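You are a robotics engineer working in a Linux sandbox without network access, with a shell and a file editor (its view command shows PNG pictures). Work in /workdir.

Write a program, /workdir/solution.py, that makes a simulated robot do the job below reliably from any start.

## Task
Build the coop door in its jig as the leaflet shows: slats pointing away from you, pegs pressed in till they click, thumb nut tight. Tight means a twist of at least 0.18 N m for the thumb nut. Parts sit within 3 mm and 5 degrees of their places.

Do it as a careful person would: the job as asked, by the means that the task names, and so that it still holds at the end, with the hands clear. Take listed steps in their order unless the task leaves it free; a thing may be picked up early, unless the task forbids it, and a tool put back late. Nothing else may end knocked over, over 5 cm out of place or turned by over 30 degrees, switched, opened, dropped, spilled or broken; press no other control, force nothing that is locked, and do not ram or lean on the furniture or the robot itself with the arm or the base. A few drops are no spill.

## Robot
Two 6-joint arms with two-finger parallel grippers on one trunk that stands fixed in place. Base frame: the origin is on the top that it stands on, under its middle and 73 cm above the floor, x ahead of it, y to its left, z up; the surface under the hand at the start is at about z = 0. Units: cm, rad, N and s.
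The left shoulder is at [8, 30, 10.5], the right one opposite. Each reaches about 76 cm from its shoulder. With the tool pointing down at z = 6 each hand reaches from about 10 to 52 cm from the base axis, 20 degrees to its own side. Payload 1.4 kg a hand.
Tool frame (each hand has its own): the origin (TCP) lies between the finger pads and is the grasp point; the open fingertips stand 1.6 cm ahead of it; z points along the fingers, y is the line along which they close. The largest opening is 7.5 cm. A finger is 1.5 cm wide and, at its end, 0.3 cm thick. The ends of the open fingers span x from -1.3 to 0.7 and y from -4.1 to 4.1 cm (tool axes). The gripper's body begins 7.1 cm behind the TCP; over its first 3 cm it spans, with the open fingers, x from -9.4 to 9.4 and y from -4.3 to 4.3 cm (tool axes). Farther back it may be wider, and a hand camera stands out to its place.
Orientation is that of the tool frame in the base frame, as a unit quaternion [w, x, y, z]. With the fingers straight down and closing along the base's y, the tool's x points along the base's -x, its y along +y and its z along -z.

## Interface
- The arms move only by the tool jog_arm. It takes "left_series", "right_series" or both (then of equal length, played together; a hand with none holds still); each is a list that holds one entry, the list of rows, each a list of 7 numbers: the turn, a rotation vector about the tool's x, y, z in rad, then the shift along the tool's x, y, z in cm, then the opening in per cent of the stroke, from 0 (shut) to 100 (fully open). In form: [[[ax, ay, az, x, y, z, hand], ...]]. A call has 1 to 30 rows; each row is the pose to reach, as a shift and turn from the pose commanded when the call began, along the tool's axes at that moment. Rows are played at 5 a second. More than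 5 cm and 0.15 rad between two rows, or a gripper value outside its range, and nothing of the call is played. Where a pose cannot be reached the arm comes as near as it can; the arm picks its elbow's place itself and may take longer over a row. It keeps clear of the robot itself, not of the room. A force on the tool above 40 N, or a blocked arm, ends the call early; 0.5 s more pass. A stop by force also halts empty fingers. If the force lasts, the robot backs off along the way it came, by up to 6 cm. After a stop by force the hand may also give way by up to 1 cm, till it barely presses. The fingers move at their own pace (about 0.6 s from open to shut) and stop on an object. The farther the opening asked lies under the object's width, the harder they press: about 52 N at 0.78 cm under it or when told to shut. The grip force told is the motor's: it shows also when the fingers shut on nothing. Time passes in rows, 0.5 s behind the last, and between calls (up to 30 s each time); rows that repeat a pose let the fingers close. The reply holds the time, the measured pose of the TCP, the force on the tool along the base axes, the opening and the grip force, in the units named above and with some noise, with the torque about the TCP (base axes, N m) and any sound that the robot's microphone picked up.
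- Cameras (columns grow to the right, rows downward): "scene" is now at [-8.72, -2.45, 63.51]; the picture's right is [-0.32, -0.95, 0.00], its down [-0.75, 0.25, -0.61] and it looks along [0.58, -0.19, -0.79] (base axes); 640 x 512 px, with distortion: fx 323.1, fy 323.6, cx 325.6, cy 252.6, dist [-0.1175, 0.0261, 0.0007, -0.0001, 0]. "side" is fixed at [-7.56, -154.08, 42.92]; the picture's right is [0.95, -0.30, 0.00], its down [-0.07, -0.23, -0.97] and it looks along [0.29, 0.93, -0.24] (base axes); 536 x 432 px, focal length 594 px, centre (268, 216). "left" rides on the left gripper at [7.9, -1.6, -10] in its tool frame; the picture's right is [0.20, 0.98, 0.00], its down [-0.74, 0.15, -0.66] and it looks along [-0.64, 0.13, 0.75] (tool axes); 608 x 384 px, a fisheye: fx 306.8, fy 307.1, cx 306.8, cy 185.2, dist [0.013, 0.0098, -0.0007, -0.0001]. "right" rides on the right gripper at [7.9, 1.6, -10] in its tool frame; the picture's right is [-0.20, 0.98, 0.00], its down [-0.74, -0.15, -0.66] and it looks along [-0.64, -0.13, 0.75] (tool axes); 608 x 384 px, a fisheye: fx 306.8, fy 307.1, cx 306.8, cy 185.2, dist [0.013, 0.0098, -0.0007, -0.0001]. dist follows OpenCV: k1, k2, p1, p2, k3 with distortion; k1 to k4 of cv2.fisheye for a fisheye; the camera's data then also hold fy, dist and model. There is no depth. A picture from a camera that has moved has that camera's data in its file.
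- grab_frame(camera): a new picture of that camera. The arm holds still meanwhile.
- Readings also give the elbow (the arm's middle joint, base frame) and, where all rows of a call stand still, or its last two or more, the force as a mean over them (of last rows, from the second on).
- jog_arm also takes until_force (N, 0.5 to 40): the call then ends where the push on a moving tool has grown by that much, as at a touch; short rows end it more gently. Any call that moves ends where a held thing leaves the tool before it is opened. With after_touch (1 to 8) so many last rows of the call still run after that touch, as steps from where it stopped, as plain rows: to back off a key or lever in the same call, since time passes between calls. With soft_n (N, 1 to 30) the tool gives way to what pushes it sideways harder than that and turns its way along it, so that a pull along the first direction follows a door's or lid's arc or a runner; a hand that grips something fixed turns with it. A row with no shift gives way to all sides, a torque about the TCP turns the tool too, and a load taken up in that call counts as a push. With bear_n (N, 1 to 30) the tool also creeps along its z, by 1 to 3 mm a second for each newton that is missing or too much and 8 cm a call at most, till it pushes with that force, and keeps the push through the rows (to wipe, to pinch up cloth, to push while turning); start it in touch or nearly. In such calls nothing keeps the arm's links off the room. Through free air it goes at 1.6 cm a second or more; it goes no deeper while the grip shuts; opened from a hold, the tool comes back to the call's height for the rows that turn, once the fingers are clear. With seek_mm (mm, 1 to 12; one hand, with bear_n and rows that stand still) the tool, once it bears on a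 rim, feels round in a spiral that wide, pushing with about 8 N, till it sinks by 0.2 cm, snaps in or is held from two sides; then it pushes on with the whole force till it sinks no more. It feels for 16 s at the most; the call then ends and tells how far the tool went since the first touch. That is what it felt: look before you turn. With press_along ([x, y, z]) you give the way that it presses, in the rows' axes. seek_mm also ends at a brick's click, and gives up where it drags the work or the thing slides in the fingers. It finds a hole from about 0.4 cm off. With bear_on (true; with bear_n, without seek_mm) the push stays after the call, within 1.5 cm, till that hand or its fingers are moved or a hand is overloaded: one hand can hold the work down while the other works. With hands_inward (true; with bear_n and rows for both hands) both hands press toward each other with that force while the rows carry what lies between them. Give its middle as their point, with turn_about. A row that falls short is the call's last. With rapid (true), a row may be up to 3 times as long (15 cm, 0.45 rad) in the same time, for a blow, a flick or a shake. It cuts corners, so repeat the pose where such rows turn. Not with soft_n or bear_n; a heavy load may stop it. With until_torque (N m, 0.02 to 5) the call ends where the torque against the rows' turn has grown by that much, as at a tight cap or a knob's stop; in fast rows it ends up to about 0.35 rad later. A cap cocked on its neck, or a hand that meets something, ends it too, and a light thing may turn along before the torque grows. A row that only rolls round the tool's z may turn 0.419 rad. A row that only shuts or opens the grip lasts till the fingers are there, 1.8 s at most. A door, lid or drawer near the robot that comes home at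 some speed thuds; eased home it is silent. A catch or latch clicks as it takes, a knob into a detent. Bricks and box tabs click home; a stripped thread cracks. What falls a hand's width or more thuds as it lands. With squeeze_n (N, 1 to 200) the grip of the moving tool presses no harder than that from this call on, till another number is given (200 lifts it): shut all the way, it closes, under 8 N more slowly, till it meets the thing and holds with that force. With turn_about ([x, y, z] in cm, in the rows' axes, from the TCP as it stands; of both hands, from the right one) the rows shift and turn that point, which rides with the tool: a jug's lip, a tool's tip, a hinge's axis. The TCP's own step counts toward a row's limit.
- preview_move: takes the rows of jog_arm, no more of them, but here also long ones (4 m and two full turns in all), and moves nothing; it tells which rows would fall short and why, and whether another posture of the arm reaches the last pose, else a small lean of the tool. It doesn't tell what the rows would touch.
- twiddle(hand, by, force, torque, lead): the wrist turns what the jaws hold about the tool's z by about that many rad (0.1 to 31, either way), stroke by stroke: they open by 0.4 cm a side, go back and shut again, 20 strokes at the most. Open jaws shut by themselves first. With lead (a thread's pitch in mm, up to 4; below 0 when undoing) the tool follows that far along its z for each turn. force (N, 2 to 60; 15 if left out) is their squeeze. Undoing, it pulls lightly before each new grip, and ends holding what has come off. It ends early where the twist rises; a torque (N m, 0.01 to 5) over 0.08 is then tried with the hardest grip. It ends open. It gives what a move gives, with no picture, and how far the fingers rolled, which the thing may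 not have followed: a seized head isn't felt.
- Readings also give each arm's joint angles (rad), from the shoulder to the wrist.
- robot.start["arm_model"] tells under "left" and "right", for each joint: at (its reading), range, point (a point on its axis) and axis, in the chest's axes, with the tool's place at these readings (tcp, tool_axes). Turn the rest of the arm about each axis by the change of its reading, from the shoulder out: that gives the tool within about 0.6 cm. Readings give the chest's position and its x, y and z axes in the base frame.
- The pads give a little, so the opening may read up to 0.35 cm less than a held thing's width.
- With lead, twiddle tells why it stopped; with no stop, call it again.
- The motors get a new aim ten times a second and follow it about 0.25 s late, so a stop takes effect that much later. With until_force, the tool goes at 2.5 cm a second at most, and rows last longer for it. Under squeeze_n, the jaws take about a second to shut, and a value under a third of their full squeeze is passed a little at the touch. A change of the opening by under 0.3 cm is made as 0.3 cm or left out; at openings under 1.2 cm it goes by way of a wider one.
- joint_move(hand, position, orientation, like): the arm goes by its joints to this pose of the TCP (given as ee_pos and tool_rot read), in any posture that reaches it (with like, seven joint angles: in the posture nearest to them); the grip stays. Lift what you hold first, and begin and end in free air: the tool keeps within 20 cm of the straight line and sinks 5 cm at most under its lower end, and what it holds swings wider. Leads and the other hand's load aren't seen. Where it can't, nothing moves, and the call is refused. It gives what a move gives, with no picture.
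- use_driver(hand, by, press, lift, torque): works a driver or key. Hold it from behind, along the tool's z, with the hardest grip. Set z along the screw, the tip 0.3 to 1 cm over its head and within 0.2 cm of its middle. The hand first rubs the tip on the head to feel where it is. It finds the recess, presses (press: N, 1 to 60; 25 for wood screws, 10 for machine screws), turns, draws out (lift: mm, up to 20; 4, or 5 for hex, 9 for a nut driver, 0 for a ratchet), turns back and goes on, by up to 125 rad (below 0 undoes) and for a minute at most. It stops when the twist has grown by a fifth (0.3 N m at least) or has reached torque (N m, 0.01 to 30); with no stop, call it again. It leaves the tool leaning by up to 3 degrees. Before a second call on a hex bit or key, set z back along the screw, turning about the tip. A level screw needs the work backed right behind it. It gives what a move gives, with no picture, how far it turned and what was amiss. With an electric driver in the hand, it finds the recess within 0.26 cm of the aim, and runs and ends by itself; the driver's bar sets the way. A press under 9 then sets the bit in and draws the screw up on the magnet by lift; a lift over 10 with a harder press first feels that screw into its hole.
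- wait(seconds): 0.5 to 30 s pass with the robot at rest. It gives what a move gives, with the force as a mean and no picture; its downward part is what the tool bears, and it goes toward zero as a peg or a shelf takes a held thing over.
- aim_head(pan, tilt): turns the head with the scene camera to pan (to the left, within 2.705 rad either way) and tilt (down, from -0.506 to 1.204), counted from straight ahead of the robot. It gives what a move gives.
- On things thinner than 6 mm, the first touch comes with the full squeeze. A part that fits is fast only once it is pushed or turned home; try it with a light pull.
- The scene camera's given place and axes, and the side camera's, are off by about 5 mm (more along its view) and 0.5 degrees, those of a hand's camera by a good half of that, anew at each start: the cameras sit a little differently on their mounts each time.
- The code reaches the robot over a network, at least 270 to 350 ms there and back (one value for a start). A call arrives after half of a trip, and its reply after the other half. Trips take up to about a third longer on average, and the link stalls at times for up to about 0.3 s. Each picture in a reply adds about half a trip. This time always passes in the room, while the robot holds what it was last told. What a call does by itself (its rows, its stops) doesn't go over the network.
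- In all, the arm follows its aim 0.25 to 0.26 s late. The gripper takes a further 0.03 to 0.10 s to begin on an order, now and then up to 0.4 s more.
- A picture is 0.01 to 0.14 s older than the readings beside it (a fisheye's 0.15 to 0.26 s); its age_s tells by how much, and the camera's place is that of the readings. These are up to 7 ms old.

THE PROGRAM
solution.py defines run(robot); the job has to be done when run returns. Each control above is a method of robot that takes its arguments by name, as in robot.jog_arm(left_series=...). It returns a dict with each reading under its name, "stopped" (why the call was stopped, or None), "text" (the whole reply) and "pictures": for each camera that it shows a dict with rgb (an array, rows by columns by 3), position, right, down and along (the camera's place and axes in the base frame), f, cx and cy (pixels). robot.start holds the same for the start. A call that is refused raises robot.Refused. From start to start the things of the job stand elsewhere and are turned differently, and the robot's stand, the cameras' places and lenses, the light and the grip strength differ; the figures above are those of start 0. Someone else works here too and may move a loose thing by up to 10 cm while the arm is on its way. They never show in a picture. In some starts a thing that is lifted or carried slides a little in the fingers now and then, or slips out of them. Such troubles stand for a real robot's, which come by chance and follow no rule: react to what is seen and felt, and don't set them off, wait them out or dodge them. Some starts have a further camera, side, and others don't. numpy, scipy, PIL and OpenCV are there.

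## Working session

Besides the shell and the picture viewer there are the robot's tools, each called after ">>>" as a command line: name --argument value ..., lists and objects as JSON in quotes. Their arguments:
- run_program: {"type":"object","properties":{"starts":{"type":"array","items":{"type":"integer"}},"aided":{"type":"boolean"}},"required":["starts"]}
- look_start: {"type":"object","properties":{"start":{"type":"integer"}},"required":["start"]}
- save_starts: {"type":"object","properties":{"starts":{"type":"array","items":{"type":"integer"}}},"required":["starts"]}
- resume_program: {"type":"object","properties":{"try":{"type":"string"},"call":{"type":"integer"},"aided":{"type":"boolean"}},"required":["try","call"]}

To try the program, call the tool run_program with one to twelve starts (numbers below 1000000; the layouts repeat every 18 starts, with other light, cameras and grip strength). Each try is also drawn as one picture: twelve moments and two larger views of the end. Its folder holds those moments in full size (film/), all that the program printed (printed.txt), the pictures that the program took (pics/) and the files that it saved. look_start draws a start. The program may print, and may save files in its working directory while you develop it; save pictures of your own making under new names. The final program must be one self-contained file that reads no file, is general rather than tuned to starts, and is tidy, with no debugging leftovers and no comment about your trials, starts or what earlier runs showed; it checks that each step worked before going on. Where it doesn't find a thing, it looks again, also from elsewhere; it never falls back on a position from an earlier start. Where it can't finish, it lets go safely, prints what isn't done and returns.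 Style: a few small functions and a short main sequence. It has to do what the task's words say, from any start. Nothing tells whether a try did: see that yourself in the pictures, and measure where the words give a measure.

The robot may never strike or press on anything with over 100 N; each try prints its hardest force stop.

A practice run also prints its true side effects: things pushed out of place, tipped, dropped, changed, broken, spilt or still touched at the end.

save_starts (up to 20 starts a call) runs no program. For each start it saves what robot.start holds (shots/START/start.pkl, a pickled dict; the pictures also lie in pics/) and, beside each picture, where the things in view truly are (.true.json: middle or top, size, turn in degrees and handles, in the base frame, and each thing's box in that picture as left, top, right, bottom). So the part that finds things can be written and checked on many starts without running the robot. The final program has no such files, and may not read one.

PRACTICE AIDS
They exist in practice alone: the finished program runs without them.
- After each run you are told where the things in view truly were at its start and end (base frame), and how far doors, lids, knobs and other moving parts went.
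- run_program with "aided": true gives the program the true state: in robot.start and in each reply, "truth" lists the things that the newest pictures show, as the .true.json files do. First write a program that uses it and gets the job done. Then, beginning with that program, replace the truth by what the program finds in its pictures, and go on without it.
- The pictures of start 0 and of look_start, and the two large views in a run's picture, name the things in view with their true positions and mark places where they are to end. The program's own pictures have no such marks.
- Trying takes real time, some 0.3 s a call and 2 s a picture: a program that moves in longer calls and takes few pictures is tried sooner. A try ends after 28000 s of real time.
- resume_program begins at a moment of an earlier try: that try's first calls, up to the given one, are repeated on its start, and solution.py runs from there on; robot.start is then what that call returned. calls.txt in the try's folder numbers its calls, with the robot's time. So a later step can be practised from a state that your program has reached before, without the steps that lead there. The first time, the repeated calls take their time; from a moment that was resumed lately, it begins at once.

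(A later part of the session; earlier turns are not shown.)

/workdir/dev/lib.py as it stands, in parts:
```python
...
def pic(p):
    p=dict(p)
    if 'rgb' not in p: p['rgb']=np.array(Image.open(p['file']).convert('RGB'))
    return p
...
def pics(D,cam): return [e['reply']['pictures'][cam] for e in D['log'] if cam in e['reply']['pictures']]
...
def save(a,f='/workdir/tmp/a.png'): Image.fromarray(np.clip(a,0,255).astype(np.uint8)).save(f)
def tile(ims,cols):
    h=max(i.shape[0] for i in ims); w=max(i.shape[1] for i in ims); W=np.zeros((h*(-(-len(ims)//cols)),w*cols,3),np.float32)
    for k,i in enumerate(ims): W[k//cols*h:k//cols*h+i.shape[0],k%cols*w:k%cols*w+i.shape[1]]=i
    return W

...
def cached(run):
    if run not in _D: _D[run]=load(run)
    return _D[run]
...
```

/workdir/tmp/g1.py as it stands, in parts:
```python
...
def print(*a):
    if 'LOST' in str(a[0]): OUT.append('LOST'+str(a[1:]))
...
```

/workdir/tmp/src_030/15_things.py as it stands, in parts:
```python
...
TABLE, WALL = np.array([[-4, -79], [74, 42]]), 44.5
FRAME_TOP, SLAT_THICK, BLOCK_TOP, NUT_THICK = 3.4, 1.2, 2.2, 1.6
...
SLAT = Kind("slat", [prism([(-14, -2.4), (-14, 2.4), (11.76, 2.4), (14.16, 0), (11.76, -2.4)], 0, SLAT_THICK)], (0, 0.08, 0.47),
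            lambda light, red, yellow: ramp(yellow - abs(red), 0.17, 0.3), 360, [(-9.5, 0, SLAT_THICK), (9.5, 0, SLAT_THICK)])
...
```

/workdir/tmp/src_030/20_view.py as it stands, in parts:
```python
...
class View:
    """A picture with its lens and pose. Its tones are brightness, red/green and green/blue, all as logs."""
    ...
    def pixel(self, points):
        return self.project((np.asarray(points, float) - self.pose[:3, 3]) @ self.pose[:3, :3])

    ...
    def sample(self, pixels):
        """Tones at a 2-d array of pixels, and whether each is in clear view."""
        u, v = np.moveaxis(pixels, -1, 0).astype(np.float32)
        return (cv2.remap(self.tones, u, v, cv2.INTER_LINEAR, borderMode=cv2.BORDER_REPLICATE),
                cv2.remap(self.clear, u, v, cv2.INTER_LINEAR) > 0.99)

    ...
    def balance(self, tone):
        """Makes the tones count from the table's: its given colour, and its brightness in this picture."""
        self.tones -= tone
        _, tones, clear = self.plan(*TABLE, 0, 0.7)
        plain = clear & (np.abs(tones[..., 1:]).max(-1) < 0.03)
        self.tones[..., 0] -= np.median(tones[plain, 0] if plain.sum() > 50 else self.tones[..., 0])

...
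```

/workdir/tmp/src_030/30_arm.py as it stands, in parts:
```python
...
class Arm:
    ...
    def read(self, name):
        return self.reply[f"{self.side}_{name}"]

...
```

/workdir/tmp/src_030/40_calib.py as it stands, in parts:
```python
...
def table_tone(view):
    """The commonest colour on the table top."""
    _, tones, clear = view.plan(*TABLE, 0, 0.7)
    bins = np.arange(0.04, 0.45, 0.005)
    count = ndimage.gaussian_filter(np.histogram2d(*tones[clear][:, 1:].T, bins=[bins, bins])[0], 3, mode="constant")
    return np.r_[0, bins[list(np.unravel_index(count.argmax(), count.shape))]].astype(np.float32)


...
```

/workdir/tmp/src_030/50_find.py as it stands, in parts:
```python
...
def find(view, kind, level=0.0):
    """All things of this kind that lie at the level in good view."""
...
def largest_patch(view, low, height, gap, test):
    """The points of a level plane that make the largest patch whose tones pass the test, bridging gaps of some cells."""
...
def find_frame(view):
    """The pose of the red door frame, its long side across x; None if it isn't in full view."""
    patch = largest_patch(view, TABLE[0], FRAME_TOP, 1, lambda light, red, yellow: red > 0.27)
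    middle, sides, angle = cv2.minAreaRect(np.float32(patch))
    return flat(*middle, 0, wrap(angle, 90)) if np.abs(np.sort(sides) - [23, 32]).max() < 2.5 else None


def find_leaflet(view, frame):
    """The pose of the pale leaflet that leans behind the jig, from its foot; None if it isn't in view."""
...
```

```bash
cd /workdir && export OMP_NUM_THREADS=1 && cat > tmp/q17.py <<'E'
exec(open('/workdir/dev/lib.py').read())
D=cached('030_start46'); ims=[]
for p in pics(D,'scene'):
    view=View(pic(p)); tone=table_tone(view); view.balance(tone); fr=find_frame(view)
    patch = largest_patch(view, TABLE[0], FRAME_TOP, 1, lambda light, red, yellow: red > 0.27)
    print(tone,cv2.minAreaRect(np.float32(patch)),None if fr is None else (fr[:2,3],find_leaflet(view,fr)),len(find(view,SLAT)))
    for name,P in (('leaflet',[58,-19,8]),('leaflet',[56,-2,5]),('frame',[37,-33,3.4]),('slat',[35.7,4.7,1.2]),('table',[20,-60,0])):
        print('  ',name,np.median(view.sample(view.pixel(np.array(P)+np.random.randn(1,60,3)*[1,1,0]))[0][0],0))
    ims.append(view.rgb)
save(tile(ims[:2],2))
E
python3 tmp/q17.py
```

```text
[0.   0.25 0.25] ((0.0, 0.0), (0.0, 0.0), 0.0) None 0
   leaflet [-0.14 -0.27  0.11]
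   leaflet [ 0.19 -0.31 -0.21]
   frame [-0.08 -0.06 -0.05]
   slat [ 0.29 -0.3   0.31]
   table [-0.32 -0.52 -0.36]
[0.   0.25 0.25] ((0.0, 0.0), (0.0, 0.0), 0.0) None 0
   leaflet [-0.12 -0.27  0.1 ]
   leaflet [ 0.19 -0.31 -0.2 ]
   frame [-0.08 -0.01 -0.  ]
   slat [ 0.29 -0.29  0.32]
   table [-0.31 -0.52 -0.36]
[0.   0.25 0.25] ((0.0, 0.0), (0.0, 0.0), 0.0) None 0
   leaflet [-0.17 -0.28  0.08]
   leaflet [ 0.2  -0.32 -0.22]
   frame [-0.14 -0.12 -0.06]
   slat [ 0.27 -0.29  0.31]
   table [-0.51 -0.53 -0.37]
```

View /workdir/tmp/a.png

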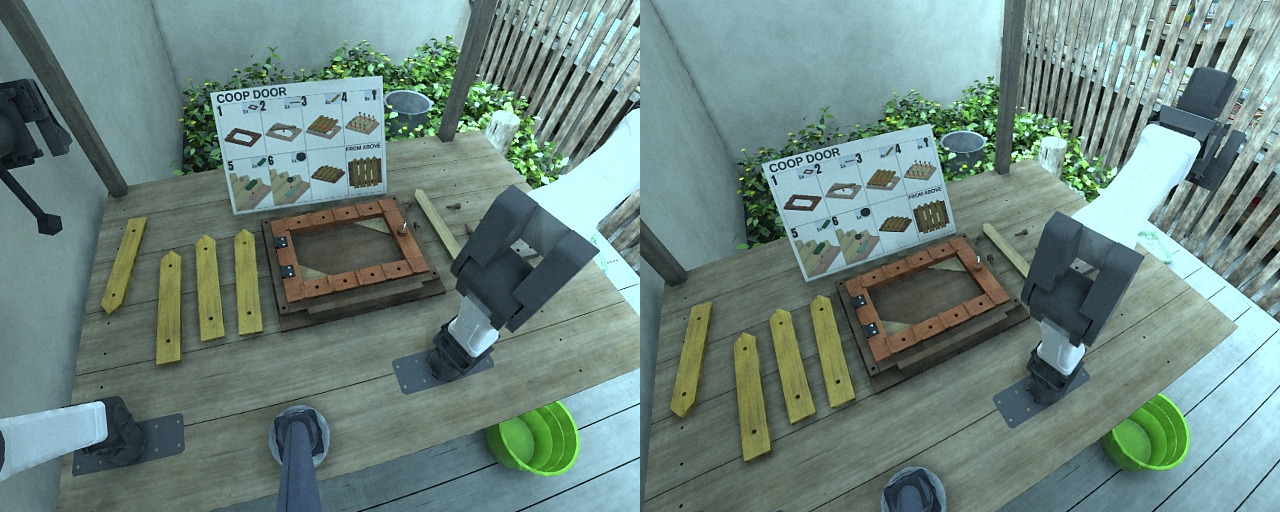

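```bash
cd /workdir && ls && wc -l src/*.py && cat src/40_calib.py
```

```text
__pycache__
dev
pics
runs
shots
solution.py
src
start0
tmp
   79 src/10_geo.py
   72 src/15_things.py
   79 src/20_view.py
   29 src/25_hand.py
  181 src/30_arm.py
  128 src/40_calib.py
  177 src/50_find.py
  182 src/60_plan.py
  177 src/70_bench.py
  179 src/75_carry.py
  235 src/80_steps.py
   39 src/90_main.py
 1557 total
# ---------------------------------------------------------------- measuring the arms' errors

FINGERTIPS = np.array([[0.6, -3.92, 1.45], [0.6, 3.92, 1.45]])


def table_tone(view):
    """The commonest colour on the table top."""
    _, tones, clear = view.plan(*TABLE, 0, 0.7)
    bins = np.arange(0.04, 0.45, 0.005)
    count = ndimage.gaussian_filter(np.histogram2d(*tones[clear][:, 1:].T, bins=[bins, bins])[0], 3, mode="constant")
    return np.r_[0, bins[list(np.unravel_index(count.argmax(), count.shape))]].astype(np.float32)


def surface_height(ring):
    """The height of the surface with these tones, or None if it is no plain, known one."""
    light, red, yellow = np.median(ring, 0)
    if (np.ptp(np.percentile(ring, [4, 96], axis=0), axis=0) > [0.45, 0.2, 0.3]).any():
        return None
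    for height, fits in ((FRAME_TOP, red > 0.3), (SLAT_THICK, yellow > 0.3 and 0 < red < 0.2),
                         (BLOCK_TOP, -0.08 < red < -0.02 and -0.14 < yellow < -0.05 and light > -0.3),
                         (0.0, max(abs(red), abs(yellow)) < 0.05)):
        if fits:
            return height


def find_dots(view, middle, reach=24, step=0.08):
    """Holes and knots: their pixels, and the heights of the surfaces they lie in."""
    points, tones, clear = view.plan(middle - reach, middle + reach, middle[2], step)
    eye = view.pose[:3, 3]
    clear &= norm(points[..., :2] - eye[:2], axis=2) < 1.9 * (eye[2] - middle[2])
    light = np.ascontiguousarray(tones[..., 0])
    depth = cv2.morphologyEx(light, cv2.MORPH_BLACKHAT, np.ones((int(1.6 / step) | 1,) * 2, np.uint8))
    labels = ndimage.label((depth > 0.3) & (depth > 0.45 * ndimage.maximum_filter(depth, int(0.9 / step))))[0]
    dots, pad = [], int(0.5 / step)
    for number, box in enumerate(ndimage.find_objects(labels), 1):
        sizes = [(s.stop - s.start) * step for s in box]
        box = tuple(slice(max(s.start - pad, 0), s.stop + pad) for s in box)
        if not (0.25 < min(sizes) and max(sizes) < min(1.4, 1.5 * min(sizes)) and clear[box].all()):
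            continue
        away = ndimage.distance_transform_edt(labels[box] != number) * step
        ring = tones[box][(away > 0.25) & (away < 0.45)]
        height = surface_height(ring) if depth[box][away == 0].max() > 0.45 else None
        if height is not None:
            dark = np.clip(1 - np.exp(light[box] - np.median(ring[:, 0])) - 0.15, 0, 0.4) * (away < 0.2)
            if dark.any():
                dots.append([*view.pixel((points[box] * dark[..., None]).sum((0, 1)) / dark.sum()), height])
    return np.reshape(dots, (-1, 3))


def match_dots(seen, known, reach, near):
    """For each seen dot the index of the known one (or -1), after the common shift that pairs the most."""
    if not len(seen):
        return np.zeros(0, int)
    gaps = (known - seen[:, None]) * [1, 1, 50]
    shifts = np.r_[np.zeros((1, 3)), gaps[norm(gaps, axis=2) < reach]]
    misses = norm(gaps - shifts[:, None, None], axis=3)
    best = misses[(np.minimum(misses.min(2), near).sum(1) + 0.15 * norm(shifts, axis=1)).argmin()]
    return np.where(best.min(1) < near, best.argmin(1), -1)


def find_fingertips(arm, views):
    """The pixels of the open fingers' ends, from what stays dark in all the views."""
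    light = np.percentile([view.rgb.mean(2) for view in views], 75, axis=0)
    tips = []
    for u, v in views[0].project(carry(inv(arm.mount), FINGERTIPS)).astype(int):
        patch = cv2.resize(light[v - 22:v + 23, u - 22:u + 23], None, fx=5, fy=5, interpolation=cv2.INTER_CUBIC)
        labels = ndimage.label(patch < (np.median(patch[:25]) + np.percentile(patch[-25:], 10)) / 2)[0]
        rows, columns = np.nonzero(labels == np.bincount(labels[labels > 0]).argmax())
        tips.append([u - 22.4 + columns[rows < rows.min() + 10].mean() / 5, v - 22.4 + rows.min() / 5])
    return np.array(tips)


def fit_errors(arm, views, sights, marks, anchors, tips):
    """Fits the arm's errors so that all sights (view, mark, pixel) of each mark agree. Returns the misses in pixels.

    The first marks are also drawn to their anchors (x, y, doubt).
    """
    which, mark, pixels = sights[:, 0].astype(int), sights[:, 1].astype(int), sights[:, 2:]
    q, lens = np.array([view.q for view in views]), views[0]
    weight, rays, seen, trust = arm.weight(q), lens.ray(pixels), np.unique(mark), np.ones(len(sights))
    tied = seen[seen < len(anchors)]

    def misses(errors):
        eyes = (arm.true(q, errors, weight) @ arm.eye(errors))[which]
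        way = np.einsum("nij,nj->ni", eyes[:, :3, :3], rays)
        far = (marks[mark, 2] - eyes[:, 2, 3]) / way[:, 2]
        share = trust / far ** 4
        for axis in (0, 1):
            spots = eyes[:, axis, 3] + far * way[:, axis]
            marks[seen, axis] = np.bincount(mark, share * spots)[seen] / np.bincount(mark, share)[seen]
        return lens.project(np.einsum("nji,nj->ni", eyes[:, :3, :3], marks[mark] - eyes[:, :3, 3])) - pixels

    def residuals(x):
        dots = misses(x * SPREAD) * np.sqrt(trust)[:, None]
        ties = (marks[tied, :2] - anchors[tied, :2]) / anchors[tied, 2:] * np.sqrt(np.minimum(np.bincount(mark, trust)[tied], 1))[:, None]
        fingers = lens.project(carry(inv(arm.eye(x * SPREAD)), FINGERTIPS)) - tips
        return np.r_[dots.ravel() / 0.7, ties.ravel(), fingers.ravel() / 0.7, x]

    for scale in (6, 2, 1.2):
        arm.errors = SPREAD * least_squares(residuals, arm.errors / SPREAD, max_nfev=3).x
        trust = 1 / (1 + (norm(misses(arm.errors), axis=1) / scale) ** 2)
    return norm(misses(arm.errors), axis=1)


def calibrate(arm, views, holes, doubt):
    """Fits the arm's errors to the dots in its views, taking them in one by one. The first ones show the known holes."""
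    marks, sights, tips = holes.copy(), np.zeros((0, 4)), find_fingertips(arm, views)
    anchors = np.c_[holes[:, :2], np.full(len(holes), doubt)]
    for number, view in enumerate(views):
        view.pose = arm.true(view.q) @ arm.eye()
        dots = find_dots(view, view.ground(view.centre - [0, 70], SLAT_THICK))
        dots = dots[(dots[:, 2] < FRAME_TOP) | (holes[0, 2] > BLOCK_TOP)]
        seen = view.ground(dots[:, :2], dots[:, 2])
        pairs = match_dots(seen, marks, *((5.0, 1.7) if len(sights) < 8 else (2.0, 0.8 + doubt)))
        for dot, place, mark in zip(dots, seen, pairs):
            if mark < 0 and dot[2] != FRAME_TOP:
                mark, marks = len(marks), np.r_[marks, [place]]
            if mark >= 0:
                sights = np.r_[sights, [[number, mark, *dot[:2]]]]
        misses = fit_errors(arm, views, sights, marks, anchors, tips) if len(sights) > 2 else np.full(len(sights), 9.0)
    for view in views:
        view.pose = arm.true(view.q) @ arm.eye()
    print('   calib', arm.side, len(misses), len(set(sights[misses < 2, 1]) & set(range(len(holes)))), len(holes), np.percentile(misses, [50, 90]), np.degrees(arm.errors[:6]), arm.errors[12:15])      # DEV
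    if len(set(sights[misses < 2, 1]) & set(range(len(holes)))) < len(holes) / 2:
        arm.errors = np.zeros(len(SPREAD))
        raise Lost
```

```bash
cd /workdir && cat src/10_geo.py src/15_things.py src/20_view.py
```

```text
"""Builds the coop door in its jig: brace, four slats, eight pegs, turn button, thumb nut.

Lengths are in cm, headings and tilts in degrees, poses are 4 x 4 matrices in the base frame.
"""
import cv2
import numpy as np
from scipy import ndimage
from scipy.optimize import least_squares
from scipy.spatial.transform import Rotation

inv, norm = np.linalg.inv, np.linalg.norm


class Trouble(Exception):
    """A step can't be finished."""


class Lost(Exception):
    """A step has to begin anew: its part has left the hand or won't go in, or the arm's way is barred."""


# ---------------------------------------------------------------- geometry

def pose(shift=(0, 0, 0), turn=(0, 0, 0)):
    """Pose (or array of poses) from a shift and a rotation vector."""
    shift, turn = np.broadcast_arrays(np.asarray(shift, float), np.asarray(turn, float))
    M = np.zeros(shift.shape[:-1] + (4, 4))
    M[..., :3, :3] = Rotation.from_rotvec(turn.reshape(-1, 3).copy()).as_matrix().reshape(M[..., :3, :3].shape)
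    M[..., :3, 3], M[..., 3, 3] = shift, 1
    return M


def from_axes(axes, place):
    u, _, vt = np.linalg.svd(np.transpose(axes))
    M = pose(place)
    M[:3, :3] = u @ vt
    return M


def twist(M):
    """Rotation vector and shift of a pose, as six numbers."""
    return np.concatenate([Rotation.from_matrix(M[..., :3, :3]).as_rotvec(), M[..., :3, 3]], -1)


def about(axis, degrees):
    return pose(turn=np.radians(degrees)[..., None] * np.eye(3)[axis])


def flat(x, y, z=0.0, yaw=0.0):
    return pose(np.stack(np.broadcast_arrays(x, y, z), -1)) @ about(2, np.asarray(yaw, float))


def tool(x, y, z, yaw=0.0, tilt=0.0):
    """Tool pose. Yaw is the heading from the hand's camera to its fingers; tilt swings them that way."""
    return flat(x, y, z, yaw) @ about(1, 180.0 - np.asarray(tilt, float))


def up(height):
    return flat(0, 0, height)


def carry(M, points):
    """Points moved by a pose (or by each of an array of poses)."""
    return np.asarray(points, float) @ np.swapaxes(M[..., :3, :3], -1, -2) + M[..., None, :3, 3]


def heading(M):
    return np.degrees(np.arctan2(M[..., 1, 0], M[..., 0, 0]))


def wrap(degrees, period=360):
    return (degrees + period / 2) % period - period / 2


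def combos(*values):
    """Every combination of the values, as one flat array for each."""
    return [a.ravel().astype(float) for a in np.meshgrid(*values, indexing="ij")]


# ---------------------------------------------------------------- the things, each in its own axes as it lies

def prism(outline, low, high):
    return np.array([[x, y, z] for z in (low, high) for x, y in outline], float)


def box(xs, ys, zs):
    return np.array([[x, y, z] for x in xs for y in ys for z in zs], float)


def circle(radius, corners=16):
    return radius * np.stack([f(np.arange(corners) * 2 * np.pi / corners) for f in (np.cos, np.sin)], 1)


def ramp(value, none, full):
    return np.clip((value - none) / (full - none), 0, 1)


class Kind:
    """A kind of thing: its convex pieces, its holes, and its tones beyond the table's (typical ones, and a test)."""

    def __init__(self, name, pieces, tones, likeness, period=180, holes=()):
        self.name, self.pieces, self.likeness, self.period = name, pieces, likeness, period
        self.tones, self.holes = np.array(tones, np.float32), np.reshape(holes, (-1, 3))
        self.points = np.concatenate(pieces)
        self.length, self.width, self.height = np.ptp(self.points, axis=0)
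        # To count as found: how much of one has to be in view, how well it has to fit, how many of its holes have to show.
        needs = {"peg": (0.4, 0.78, 0), "thumb nut": (0.6, 0.55, 1), "peg block": (0.3, 0.6, 3)}
        self.least_shown, self.least_score, self.least_holes = needs.get(name, (0.6, 0.55, 0))


class Thing:
    """A loose thing and where it was last seen. The doubt is the greater the farther and poorer that view was."""

    def __init__(self, kind, M, doubt=np.inf):
        self.kind, self.pose, self.doubt = kind, M, doubt


TABLE, WALL = np.array([[-4, -79], [74, 42]]), 44.5
FRAME_TOP, SLAT_THICK, BLOCK_TOP, NUT_THICK = 3.4, 1.2, 2.2, 1.6
DOOR_TOP, BRACE_SEAT, BOSS_TOP, STUD_TOP = FRAME_TOP + SLAT_THICK, 1.8, 4.7, 7.4
GROOVES = 6.2 * (np.arange(4) - 1.5)
HOLES = np.array([[x, y, FRAME_TOP] for x in (9.5, -9.5) for y in GROOVES])
STUD = (0, -14)
JIG = [box((-13.7, 13.7), (-18.2, 18.2), (0, 2.5)), box((-16.8, 14.9), (-18.55, 18.55), (0, 1.25)),
       box((-15.7, -14), (-14.5, 14.5), (0, 4.3)), box((-11.5, 11.5), (-16, 16), (0, 3.7)),
       box((-7, 7), (13, 16.6), (0, 4.8)), box((-1.3, 1.3), (-15.3, -12.7), (0, BOSS_TOP)),
       box((-0.3, 0.3), (-14.3, -13.7), (0, STUD_TOP))]
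LEAFLET, LEAFLET_LEAN = box((0, 8), (-21.3, 21.3), (0, 30)), 25.0

# An upright peg has its tip at the origin. A lying one rests on its head's rim and on its shank, tip ahead.
UPRIGHT_PEG = [np.r_[prism(circle(0.79), 2.6, 3.6), prism(circle(0.6), 3.79, 3.8)],
               np.r_[prism(circle(0.4), 0.6, 2.6), prism(circle(0.22), 0, 0.01)]]
PEG_LYING = flat(1.87, 0, 0.29) @ about(1, -79.0)

BRACE = Kind("brace", [prism([(-14.05, 0), (-13.05, 1.6), (11.5, 1.6), (14.05, 0), (13.05, -1.6), (-11.5, -1.6)], 0, 1.6)], (0, 0, 0.08),
             lambda light, red, yellow: ramp(yellow - red, 0.02, 0.06) * ramp(yellow, 0.34, 0.26) * ramp(red, -0.25, -0.15))
SLAT = Kind("slat", [prism([(-14, -2.4), (-14, 2.4), (11.76, 2.4), (14.16, 0), (11.76, -2.4)], 0, SLAT_THICK)], (0, 0.08, 0.47),
            lambda light, red, yellow: ramp(yellow - abs(red), 0.17, 0.3), 360, [(-9.5, 0, SLAT_THICK), (9.5, 0, SLAT_THICK)])
PEG = Kind("peg", [carry(PEG_LYING, piece) for piece in UPRIGHT_PEG], (0, 0.115, 0.06),
           lambda light, red, yellow: ramp(red, 0.04, 0.09) * ramp(red, 0.34, 0.26) * ramp(yellow, 0.3, 0.2), 360)
BUTTON = Kind("turn button", [box((-3.4, 3.4), (-1, 1), (0, 1.2))], (0, -0.7, 0.14),
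              lambda light, red, yellow: ramp(red, -0.25, -0.4), 180, [(0, 0, 1.2)])
NUT = Kind("thumb nut", [prism(circle(1.4, 8), 0.4, NUT_THICK), prism(circle(0.6, 8), 0, 0.4)], (-0.7, -0.11, -0.19),
           lambda light, red, yellow: np.maximum(ramp(red + yellow + 0.1 * light, -0.17, -0.24), ramp(light, -0.9, -1.25))
           * ramp(red, -0.5, -0.35), 45, [(0, 0, NUT_THICK)])
BLOCK = Kind("peg block", [box((-8, 8), (-4.2, 4.2), (0, BLOCK_TOP))], (0, -0.04, -0.09),
             lambda light, red, yellow: ramp(red + yellow, -0.04, -0.09) * ramp(red + yellow, -0.28, -0.2),
             180, box((-5.7, -1.9, 1.9, 5.7), (-2.2, 2.2), [BLOCK_TOP]))
KINDS = [BRACE, SLAT, PEG, BUTTON, NUT, BLOCK]


# ---------------------------------------------------------------- pictures

class View:
    """A picture with its lens and pose. Its tones are brightness, red/green and green/blue, all as logs."""

    def __init__(self, picture):
        self.rgb = np.asarray(picture["rgb"], np.float32)
        self.pose = from_axes([picture["right"], picture["down"], picture["along"]], picture["position"])
        self.focal = np.array([picture["f"], picture.get("fy", picture["f"])])
        self.centre = np.array([picture["cx"], picture["cy"]])
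        self.dist = np.r_[picture.get("dist", []), np.zeros(5)]
        self.fisheye = picture.get("model") == "fisheye"
        logs = np.log(cv2.GaussianBlur(self.rgb, (0, 0), 0.7) + 4)
        self.tones = np.dstack([logs.mean(2), logs[..., 0] - logs[..., 1], logs[..., 1] - logs[..., 2]])
        self.clear = np.ones(self.rgb.shape[:2], np.float32)

    def bend(self, d):
        """The lens' distortion of ideal picture coordinates."""
        k, r2 = self.dist, (d * d).sum(-1, keepdims=True)
        if self.fisheye:
            return d * (1 + r2 * (k[0] + r2 * (k[1] + r2 * (k[2] + r2 * k[3]))))
        p, r2 = k[[3, 2]], np.minimum(r2, 3)
        return d * (1 + r2 * (k[0] + r2 * (k[1] + r2 * k[4])) + 2 * (d @ p)[..., None]) + p * r2

    def project(self, local):
        """Pixels of points given in the camera's own axes."""
        side = np.maximum(norm(local[..., :2], axis=-1), 1e-9)
        scale = np.arctan2(side, local[..., 2]) / side if self.fisheye else 1 / np.maximum(local[..., 2], 1e-3)
        return self.bend(local[..., :2] * scale[..., None]) * self.focal + self.centre

    def pixel(self, points):
        return self.project((np.asarray(points, float) - self.pose[:3, 3]) @ self.pose[:3, :3])

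    def ray(self, pixels):
        """Directions of pixels in the camera's own axes."""
        seen = (np.asarray(pixels, float) - self.centre) / self.focal
        d = seen.copy()
        for _ in range(20):
            d += seen - self.bend(d)
        r = np.maximum(norm(d, axis=-1, keepdims=True), 1e-9)
        angle = r if self.fisheye else np.arctan(r)
        return np.concatenate([d / r * np.sin(angle), np.cos(angle)], -1)

    def ground(self, pixels, height):
        """Where the pixels' rays meet a level plane."""
        way = self.ray(pixels) @ self.pose[:3, :3].T
        return self.pose[:3, 3] + way * ((height - self.pose[2, 3]) / np.minimum(way[..., 2], -0.05))[..., None]

    def sample(self, pixels):
        """Tones at a 2-d array of pixels, and whether each is in clear view."""
        u, v = np.moveaxis(pixels, -1, 0).astype(np.float32)
        return (cv2.remap(self.tones, u, v, cv2.INTER_LINEAR, borderMode=cv2.BORDER_REPLICATE),
                cv2.remap(self.clear, u, v, cv2.INTER_LINEAR) > 0.99)

    def plan(self, low, high, height, step):
        """The view from above of a level rectangle: its points, tones and clear part (rows run along x)."""
        x, y = np.meshgrid(*[np.arange(a, b, step) for a, b in zip(low[:2], high[:2])], indexing="ij")
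        points = np.dstack([x, y, np.full_like(x, height)])
        return (points, *self.sample(self.pixel(points)))

    def balance(self, tone):
        """Makes the tones count from the table's: its given colour, and its brightness in this picture."""
        self.tones -= tone
        _, tones, clear = self.plan(*TABLE, 0, 0.7)
        plain = clear & (np.abs(tones[..., 1:]).max(-1) < 0.03)
        self.tones[..., 0] -= np.median(tones[plain, 0] if plain.sum() > 50 else self.tones[..., 0])

    def hide(self, points, margin=2):
        """Marks what lies behind the convex hull of these points as out of view."""
        points = np.asarray(points)
        local = carry(inv(self.pose), (points[:, None] + np.linspace(0, 1, 5)[:, None, None, None] * (points - points[:, None])).reshape(-1, 3))
        local = local[local[:, 2] > (0.05 if self.fisheye else 0.4) * norm(local, axis=1)]
        if len(local):
            hull = local[cv2.convexHull(np.float32(local[:, :2] / local[:, 2:]), returnPoints=False)[:, 0]]
            edge = np.int32(self.project(np.linspace(hull, np.roll(hull, -1, 0), 12, axis=1).reshape(-1, 3)))
            cv2.fillPoly(self.clear, [edge], 0)
            cv2.polylines(self.clear, [edge], True, 0, 2 * margin)
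```

```bash
cd /workdir && cat src/50_find.py; cat dev/lib.py; cat tmp/q17.py
```

```text
# ---------------------------------------------------------------- finding things

LYING = np.array([3, 3, 0, 0, 0, 0.5])      # how far a fit may shift and turn a thing that lies flat


def outline(view, pieces, M):
    """Points on a thing's outline as the camera sees it (in the thing's axes), with their outward picture normals."""
    eye, points, normals = view.pose[:3, 3], [], []
    shadows = [((carry(M, p) - eye)[:, :2] / np.maximum(eye[2] - carry(M, p)[:, 2:], 0.1)).astype(np.float32) for p in pieces]
    spacing = np.clip(np.ptp(np.concatenate(pieces)) / 30, 0.2, 0.6)
    for piece, shadow in zip(pieces, shadows):
        hull = piece[cv2.convexHull(shadow, returnPoints=False)[:, 0]]
        for a, b in zip(hull, np.roll(hull, -1, 0)):
            count = int(np.ceil(norm(b - a) / spacing))
            for point in a + (b - a) * ((np.arange(count) + 0.5) / count)[:, None]:
                way = carry(M, [point])[0] - eye
                if not any(cv2.pointPolygonTest(cv2.convexHull(other), tuple(way[:2] / max(-way[2], 0.1)), False) > 0
                           for other in shadows if other is not shadow):
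                    points.append(point)
                    normals.append((b - a) / norm(b - a))
    points = np.array(points)
    along = view.pixel(carry(M, points + 0.01 * np.array(normals))) - view.pixel(carry(M, points))
    return points, along[:, ::-1] * [-1, 1] / norm(along, axis=1, keepdims=True)


def find_edges(view, kind, pixels, normals, reach):
    """How far out along each normal the kind's colour ends, whether that place is in view and whether it ends there."""
    steps = np.arange(-np.ceil(reach) - 3, np.ceil(reach) + 3.1, 0.5)
    tones, clear = view.sample(pixels[:, None] + steps[:, None] * normals[:, None])
    inside, weights = tones[:, :3].mean(1), [0.4 if kind.tones[0] else 0, 1, 1]
    alike = clear[:, 0] & (kind.likeness(*inside.T) > 0.5)
    own = np.median(inside[alike], 0) if alike.sum() > 3 else kind.tones
    contrast = (own - tones[:, -3:].mean(1)) * weights
    contrast = np.where(clear[:, -1:] & (norm(contrast, axis=1, keepdims=True) > 0.04), contrast, kind.tones * weights)
    size = np.maximum(norm(contrast, axis=1), 0.06)
    drop = -ndimage.gaussian_filter1d((tones * weights * contrast[:, None]).sum(2) / size[:, None] ** 2, 2, axis=1, order=1)
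    clear = ndimage.minimum_filter1d(clear, 7, axis=1)
    rows, at = np.arange(len(pixels)), (drop * clear * np.exp(-0.5 * (steps / reach) ** 2))[:, 4:-4].argmax(1) + 4
    before, peak, after = (drop[rows, at + i] for i in (-1, 0, 1))
    shift = steps[at] + 0.5 * np.clip((after - before) / np.maximum(2 * (2 * peak - before - after), 1e-9), -1, 1)
    within = kind.likeness(*(sum(tones[rows, np.maximum(at - i, 0)] for i in (4, 5, 6)) / 3).T)
    return shift, clear[:, len(steps) // 2], clear[rows, at] & (peak > 0.04) & (within > 0.3)


def find_hole(view, M, reach=0.7, step=0.04):
    """The middle of a dark round hole near the origin of M, in its plane; None if none is in clear view."""
    x, y = np.mgrid[-reach - 0.8:reach + 0.8:step, -reach - 0.8:reach + 0.8:step]
    points = carry(M, np.dstack([x, y, 0 * x]))
    tones, clear = view.sample(view.pixel(points))
    light, r = np.exp(tones[..., 0]), np.hypot(*np.ogrid[-19:20, -19:20]) * step
    core, ring = (cv2.filter2D(light, -1, np.float32(part / part.sum())) for part in (r < 0.35, (r > 0.55) & (r < 0.75)))
    best = np.unravel_index(np.where(np.hypot(x, y) < reach, core / ring, 9).argmin(), x.shape)
    away = np.hypot(x - x[best], y - y[best])
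    if core[best] > 0.65 * ring[best] or not clear[away < 0.6].all():
        return None
    dark = ramp(light, 0.8 * ring[best], 0.5 * (ring[best] + core[best])) * (away < 0.62)
    return (points * dark[..., None]).sum((0, 1)) / dark.sum()


def fit_pose(view, kind, guess, freedom=LYING, reaches=(1.0, 0.5, 0.25, 0.15), holed=True):
    """Moves a thing's pose till its outline and holes lie on the picture's.

    Returns the pose, the share of the outline in view, and the share of that which the picture bears out.
    """
    x, M = np.zeros(6), guess
    for reach in reaches:
        points, normals = outline(view, kind.pieces, M)
        pixels = view.pixel(carry(M, points))
        scale = view.focal[0] / np.median(norm(carry(M, points) - view.pose[:3, 3], axis=1))
        shift, shown, found = find_edges(view, kind, pixels, normals, max(reach * scale, 2))
        if found.sum() < 6:
            return M, shown.mean(), 0.0
        targets = (pixels + shift[:, None] * normals)[found]
        holes = [(hole, find_hole(view, M @ pose(hole))) for hole in kind.holes if holed and reach < 0.3]
        holes = np.reshape([pair for pair in holes if pair[1] is not None], (-1, 2, 3))

        def residuals(x):
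            M = guess @ pose(*(x * freedom).reshape(2, 3))
            edges = ((view.pixel(carry(M, points[found])) - targets) * normals[found]).sum(1)
            edges /= (1 + (edges / max(0.8, 0.4 * reach * scale)) ** 2) ** 0.25
            return np.r_[edges, 8 * (view.pixel(carry(M, holes[:, 0])) - view.pixel(holes[:, 1])).ravel(), x]

        x = least_squares(residuals, x, max_nfev=8).x
        M = guess @ pose(*(x * freedom).reshape(2, 3))
    found[found] = np.abs(residuals(x)[:found.sum()]) < max(1.1, (0.07 + kind.length / 300) * scale)
    ends = np.abs(points[:, 1]) < 0.47 * kind.width
    agreed = [(found & shown & part).sum() / max((shown & part).sum(), 1) for part in (True, ends)]
    return M, min(shown.mean(), 2 * shown[ends].mean()), min(agreed[0], agreed[1] + 0.15)


def stands_out(view, kind, M):
    """How much more of the kind's colour lies within a thing's outline (in its worst piece) than just round it."""
    hulls = [cv2.convexHull(np.int32(16 * view.pixel(carry(M, piece)))) for piece in kind.pieces]
    masks = [cv2.fillConvexPoly(np.zeros(view.clear.shape, np.uint8), hull, 1, shift=4) > 0 for hull in hulls]
    away = cv2.distanceTransform(np.uint8(~np.any(masks, 0)), cv2.DIST_L2, 3)
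    ring = (away > 1.5) & (away < 2.5 + 0.4 * view.focal[0] / norm(M[:3, 3] - view.pose[:3, 3]))
    shares = [kind.likeness(*view.tones[part & (view.clear > 0)].T) for part in masks + [ring]]
    shares = [share.mean() if len(share) else 0.5 for share in shares]
    return min(shares[:-1]) - shares[-1]


def candidates(view, kind, level):
    """Rough poses at which the kind's footprint matches its colour in the view from above."""
    step, eye = np.clip(kind.width / 8, 0.2, 0.5), view.pose[:3, 3]
    reach = 2.0 * (eye[2] - level)
    low, high = np.maximum(TABLE[0], eye[:2] - reach), np.minimum(TABLE[1], eye[:2] + reach)
    points, tones, clear = view.plan(low, high, level + kind.height / 2, step)
    clear &= norm(points[..., :2] - eye[:2], axis=2) < reach
    votes = np.float32((kind.likeness(*np.moveaxis(tones, -1, 0)) - 0.4) * clear)
    half = int((kind.length / 2 + 2.5) / step)
    yaws = np.arange(0, 360 if kind is PEG else min(kind.period, 180), min(45, 140 / kind.length))
    scores = []
    for yaw in yaws:
        shape = np.zeros((2 * half + 1,) * 2, np.uint8)
        for piece in kind.pieces:
            corners = carry(flat(0, 0, 0, yaw), piece)[:, 1::-1] / step + half
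            cv2.fillConvexPoly(shape, cv2.convexHull(np.int32(16 * corners)), 1, shift=4)
        away = ndimage.distance_transform_edt(1 - shape) * step
        ring = (away > 0.3) & (away < 0.4 + 3 * step)
        scores.append(cv2.filter2D(votes, -1, np.float32(shape / shape.sum() - ring / ring.sum()), borderType=cv2.BORDER_CONSTANT))
    best, turn, found = np.max(scores, 0), np.argmax(scores, 0), []
    while best.max() > 0.38 and len(found) < 12:
        at = np.unravel_index(best.argmax(), best.shape)
        found.append(flat(*points[at][:2], level, yaws[turn[at]]))
        local = np.abs(carry(inv(found[-1]), points))
        best[(local[..., 0] < 0.5 * kind.length + 0.5) & (local[..., 1] < 0.5 * kind.width + 0.8)] = 0
    return found


def same(kind, M, other):
    """Whether two things of a kind can't lie at both of these poses."""
    x, y, z = np.abs((inv(M) @ other)[:3, 3])
    return x < 0.7 * kind.length and y < 0.8 * kind.width and z < 1


def find(view, kind, level=0.0):
    """All things of this kind that lie at the level in good view."""
    fits, found = [], []
    for guess in candidates(view, kind, level):
        for turn in np.arange(0.0, kind.period, 180):
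            M, shown, agreed = fit_pose(view, kind, guess @ about(2, turn))
            holes = sum(find_hole(view, M @ pose(hole), 0.3) is not None for hole in kind.holes)
            if shown > kind.least_shown and agreed > 0.6 and holes >= kind.least_holes:
                fits.append(((agreed + stands_out(view, kind, M)) / 2, M))
    for score, M in sorted(fits, key=lambda fit: -fit[0]):
        if score > kind.least_score and not any(same(kind, M, other.pose) or same(kind, other.pose, M) for other in found):
            found.append(Thing(kind, M, norm(M[:3, 3] - view.pose[:3, 3]) / score ** 3))
    return found


def largest_patch(view, low, height, gap, test):
    """The points of a level plane that make the largest patch whose tones pass the test, bridging gaps of some cells."""
    points, tones, clear = view.plan(low, TABLE[1], height, 0.25)
    passed = ndimage.binary_opening(clear & test(*np.moveaxis(cv2.GaussianBlur(tones, (0, 0), 0.7), -1, 0)))
    labels, count = ndimage.label(ndimage.binary_dilation(passed, iterations=gap))
    labels *= passed
    return points[labels == 1 + np.bincount(labels.ravel())[1:].argmax()][:, :2] if count else np.zeros((0, 2))


def find_frame(view):
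    """The pose of the red door frame, its long side across x; None if it isn't in full view."""
    patch = largest_patch(view, TABLE[0], FRAME_TOP, 1, lambda light, red, yellow: red > 0.27)
    middle, sides, angle = cv2.minAreaRect(np.float32(patch))
    return flat(*middle, 0, wrap(angle, 90)) if np.abs(np.sort(sides) - [23, 32]).max() < 2.5 else None


def find_leaflet(view, frame):
    """The pose of the pale leaflet that leans behind the jig, from its foot; None if it isn't in view."""
    patch = largest_patch(view, frame[:2, 3] + [13, -45], 0, 6,
                          lambda light, red, yellow: (light > -0.1) & (abs(red + 0.095) < 0.04) & (abs(yellow + 0.135) < 0.045))
    if len(patch) < 2000:
        return None
    front = np.percentile(patch[:, 0], 0.5)
    foot = patch[patch[:, 0] < front + 4, 1]
    return flat(front - 0.5, (foot.min() + foot.max()) / 2) @ about(1, LEAFLET_LEAN)


import sys,glob,pickle,json,time,os
from PIL import Image
for f in sorted(glob.glob('/workdir/src/[0-9]*.py')): exec(compile(open(f).read(),f,'exec'))
np.set_printoptions(suppress=True,linewidth=220,precision=2)
def load(run):
    D=pickle.load(open(f'/workdir/runs/{run}/log.pkl','rb')); fs=sorted((f for f in glob.glob(f'/workdir/runs/{run}/pics/*.png') if not os.path.basename(f).startswith('000')),key=lambda f:int(os.path.basename(f).split('_')[0])); i=len(fs)-sum(len(e['reply']['pictures']) for e in D['log'])
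    for e in D['log']:
        for c,p in e['reply']['pictures'].items():
            assert c in fs[i],(c,fs[i]); p['file']=fs[i]; i+=1
    return D
def pic(p):
    p=dict(p)
    if 'rgb' not in p: p['rgb']=np.array(Image.open(p['file']).convert('RGB'))
    return p
class Still:
    class Refused(Exception): pass
    def __init__(s,start): s.start=start
def pics(D,cam): return [e['reply']['pictures'][cam] for e in D['log'] if cam in e['reply']['pictures']]
def truth(D):
    best=[]
    for e in D['log']:
        t=e['reply'].get('truth')
        if t and len(t)>len(best): best=t
    return best
def save(a,f='/workdir/tmp/a.png'): Image.fromarray(np.clip(a,0,255).astype(np.uint8)).save(f)
def tile(ims,cols):
    h=max(i.shape[0] for i in ims); w=max(i.shape[1] for i in ims); W=np.zeros((h*(-(-len(ims)//cols)),w*cols,3),np.float32)
    for k,i in enumerate(ims): W[k//cols*h:k//cols*h+i.shape[0],k%cols*w:k%cols*w+i.shape[1]]=i
    return W

_D={}
def cached(run):
    if run not in _D: _D[run]=load(run)
    return _D[run]
def getview(run,call,side='right'):
    """Calibrated, balanced view of a logged grab; returns arm, view, hand pose."""
    D=cached(run); S=D['extra']['states']; st=S[min(S)]
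    arm=D.setdefault('arm'+side,None) or Arm(Still(D['start']),side); D['arm'+side]=arm
    s=st['arms'][side=='left']; arm.errors=s['errors']; arm.tone=s['tone']
    arm.reply=next(e['reply'] for e in D['log'][call-2::-1] if side+'_joint angles' in e['reply']); arm.q=np.array(arm.read('joint angles'))[JOINTS]
    class R:
        def grab_frame(s,camera): return dict(pictures={camera:pic(D['log'][call-1]['reply']['pictures'][camera])})
    arm.robot=R(); view=Bench.snap(None,arm); view.truth=D['log'][call-1]['reply'].get('truth') or []; view.frame=st['frame']; view.fixed=st['fixed']
    return arm,view,view.pose@inv(arm.eye())
def grabs(run,side='right'): return [i for i,e in enumerate(cached(run)['log'],1) if side in e['reply']['pictures']]
def draw(view,kind,M,im,col):
    p,_=outline(view,kind.pieces,M)
    for u,v in view.pixel(carry(M,np.r_[p,kind.holes])): cv2.circle(im,(int(u*16),int(v*16)),12,col,-1,shift=4)
def crop(view,im,point,half=45,zoom=3):
    u,v=view.pixel(np.array([point]))[0]
    return cv2.resize(cv2.getRectSubPix(np.float32(im),(2*half,2*half),(float(u),float(v))),None,fx=zoom,fy=zoom,interpolation=cv2.INTER_CUBIC)
exec(open('/workdir/dev/lib.py').read())
D=cached('030_start46'); ims=[]
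for p in pics(D,'scene'):
    view=View(pic(p)); tone=table_tone(view); view.balance(tone); fr=find_frame(view)
    patch = largest_patch(view, TABLE[0], FRAME_TOP, 1, lambda light, red, yellow: red > 0.27)
    print(tone,cv2.minAreaRect(np.float32(patch)),None if fr is None else (fr[:2,3],find_leaflet(view,fr)),len(find(view,SLAT)))
    for name,P in (('leaflet',[58,-19,8]),('leaflet',[56,-2,5]),('frame',[37,-33,3.4]),('slat',[35.7,4.7,1.2]),('table',[20,-60,0])):
        print('  ',name,np.median(view.sample(view.pixel(np.array(P)+np.random.randn(1,60,3)*[1,1,0]))[0][0],0))
    ims.append(view.rgb)
save(tile(ims[:2],2))
```

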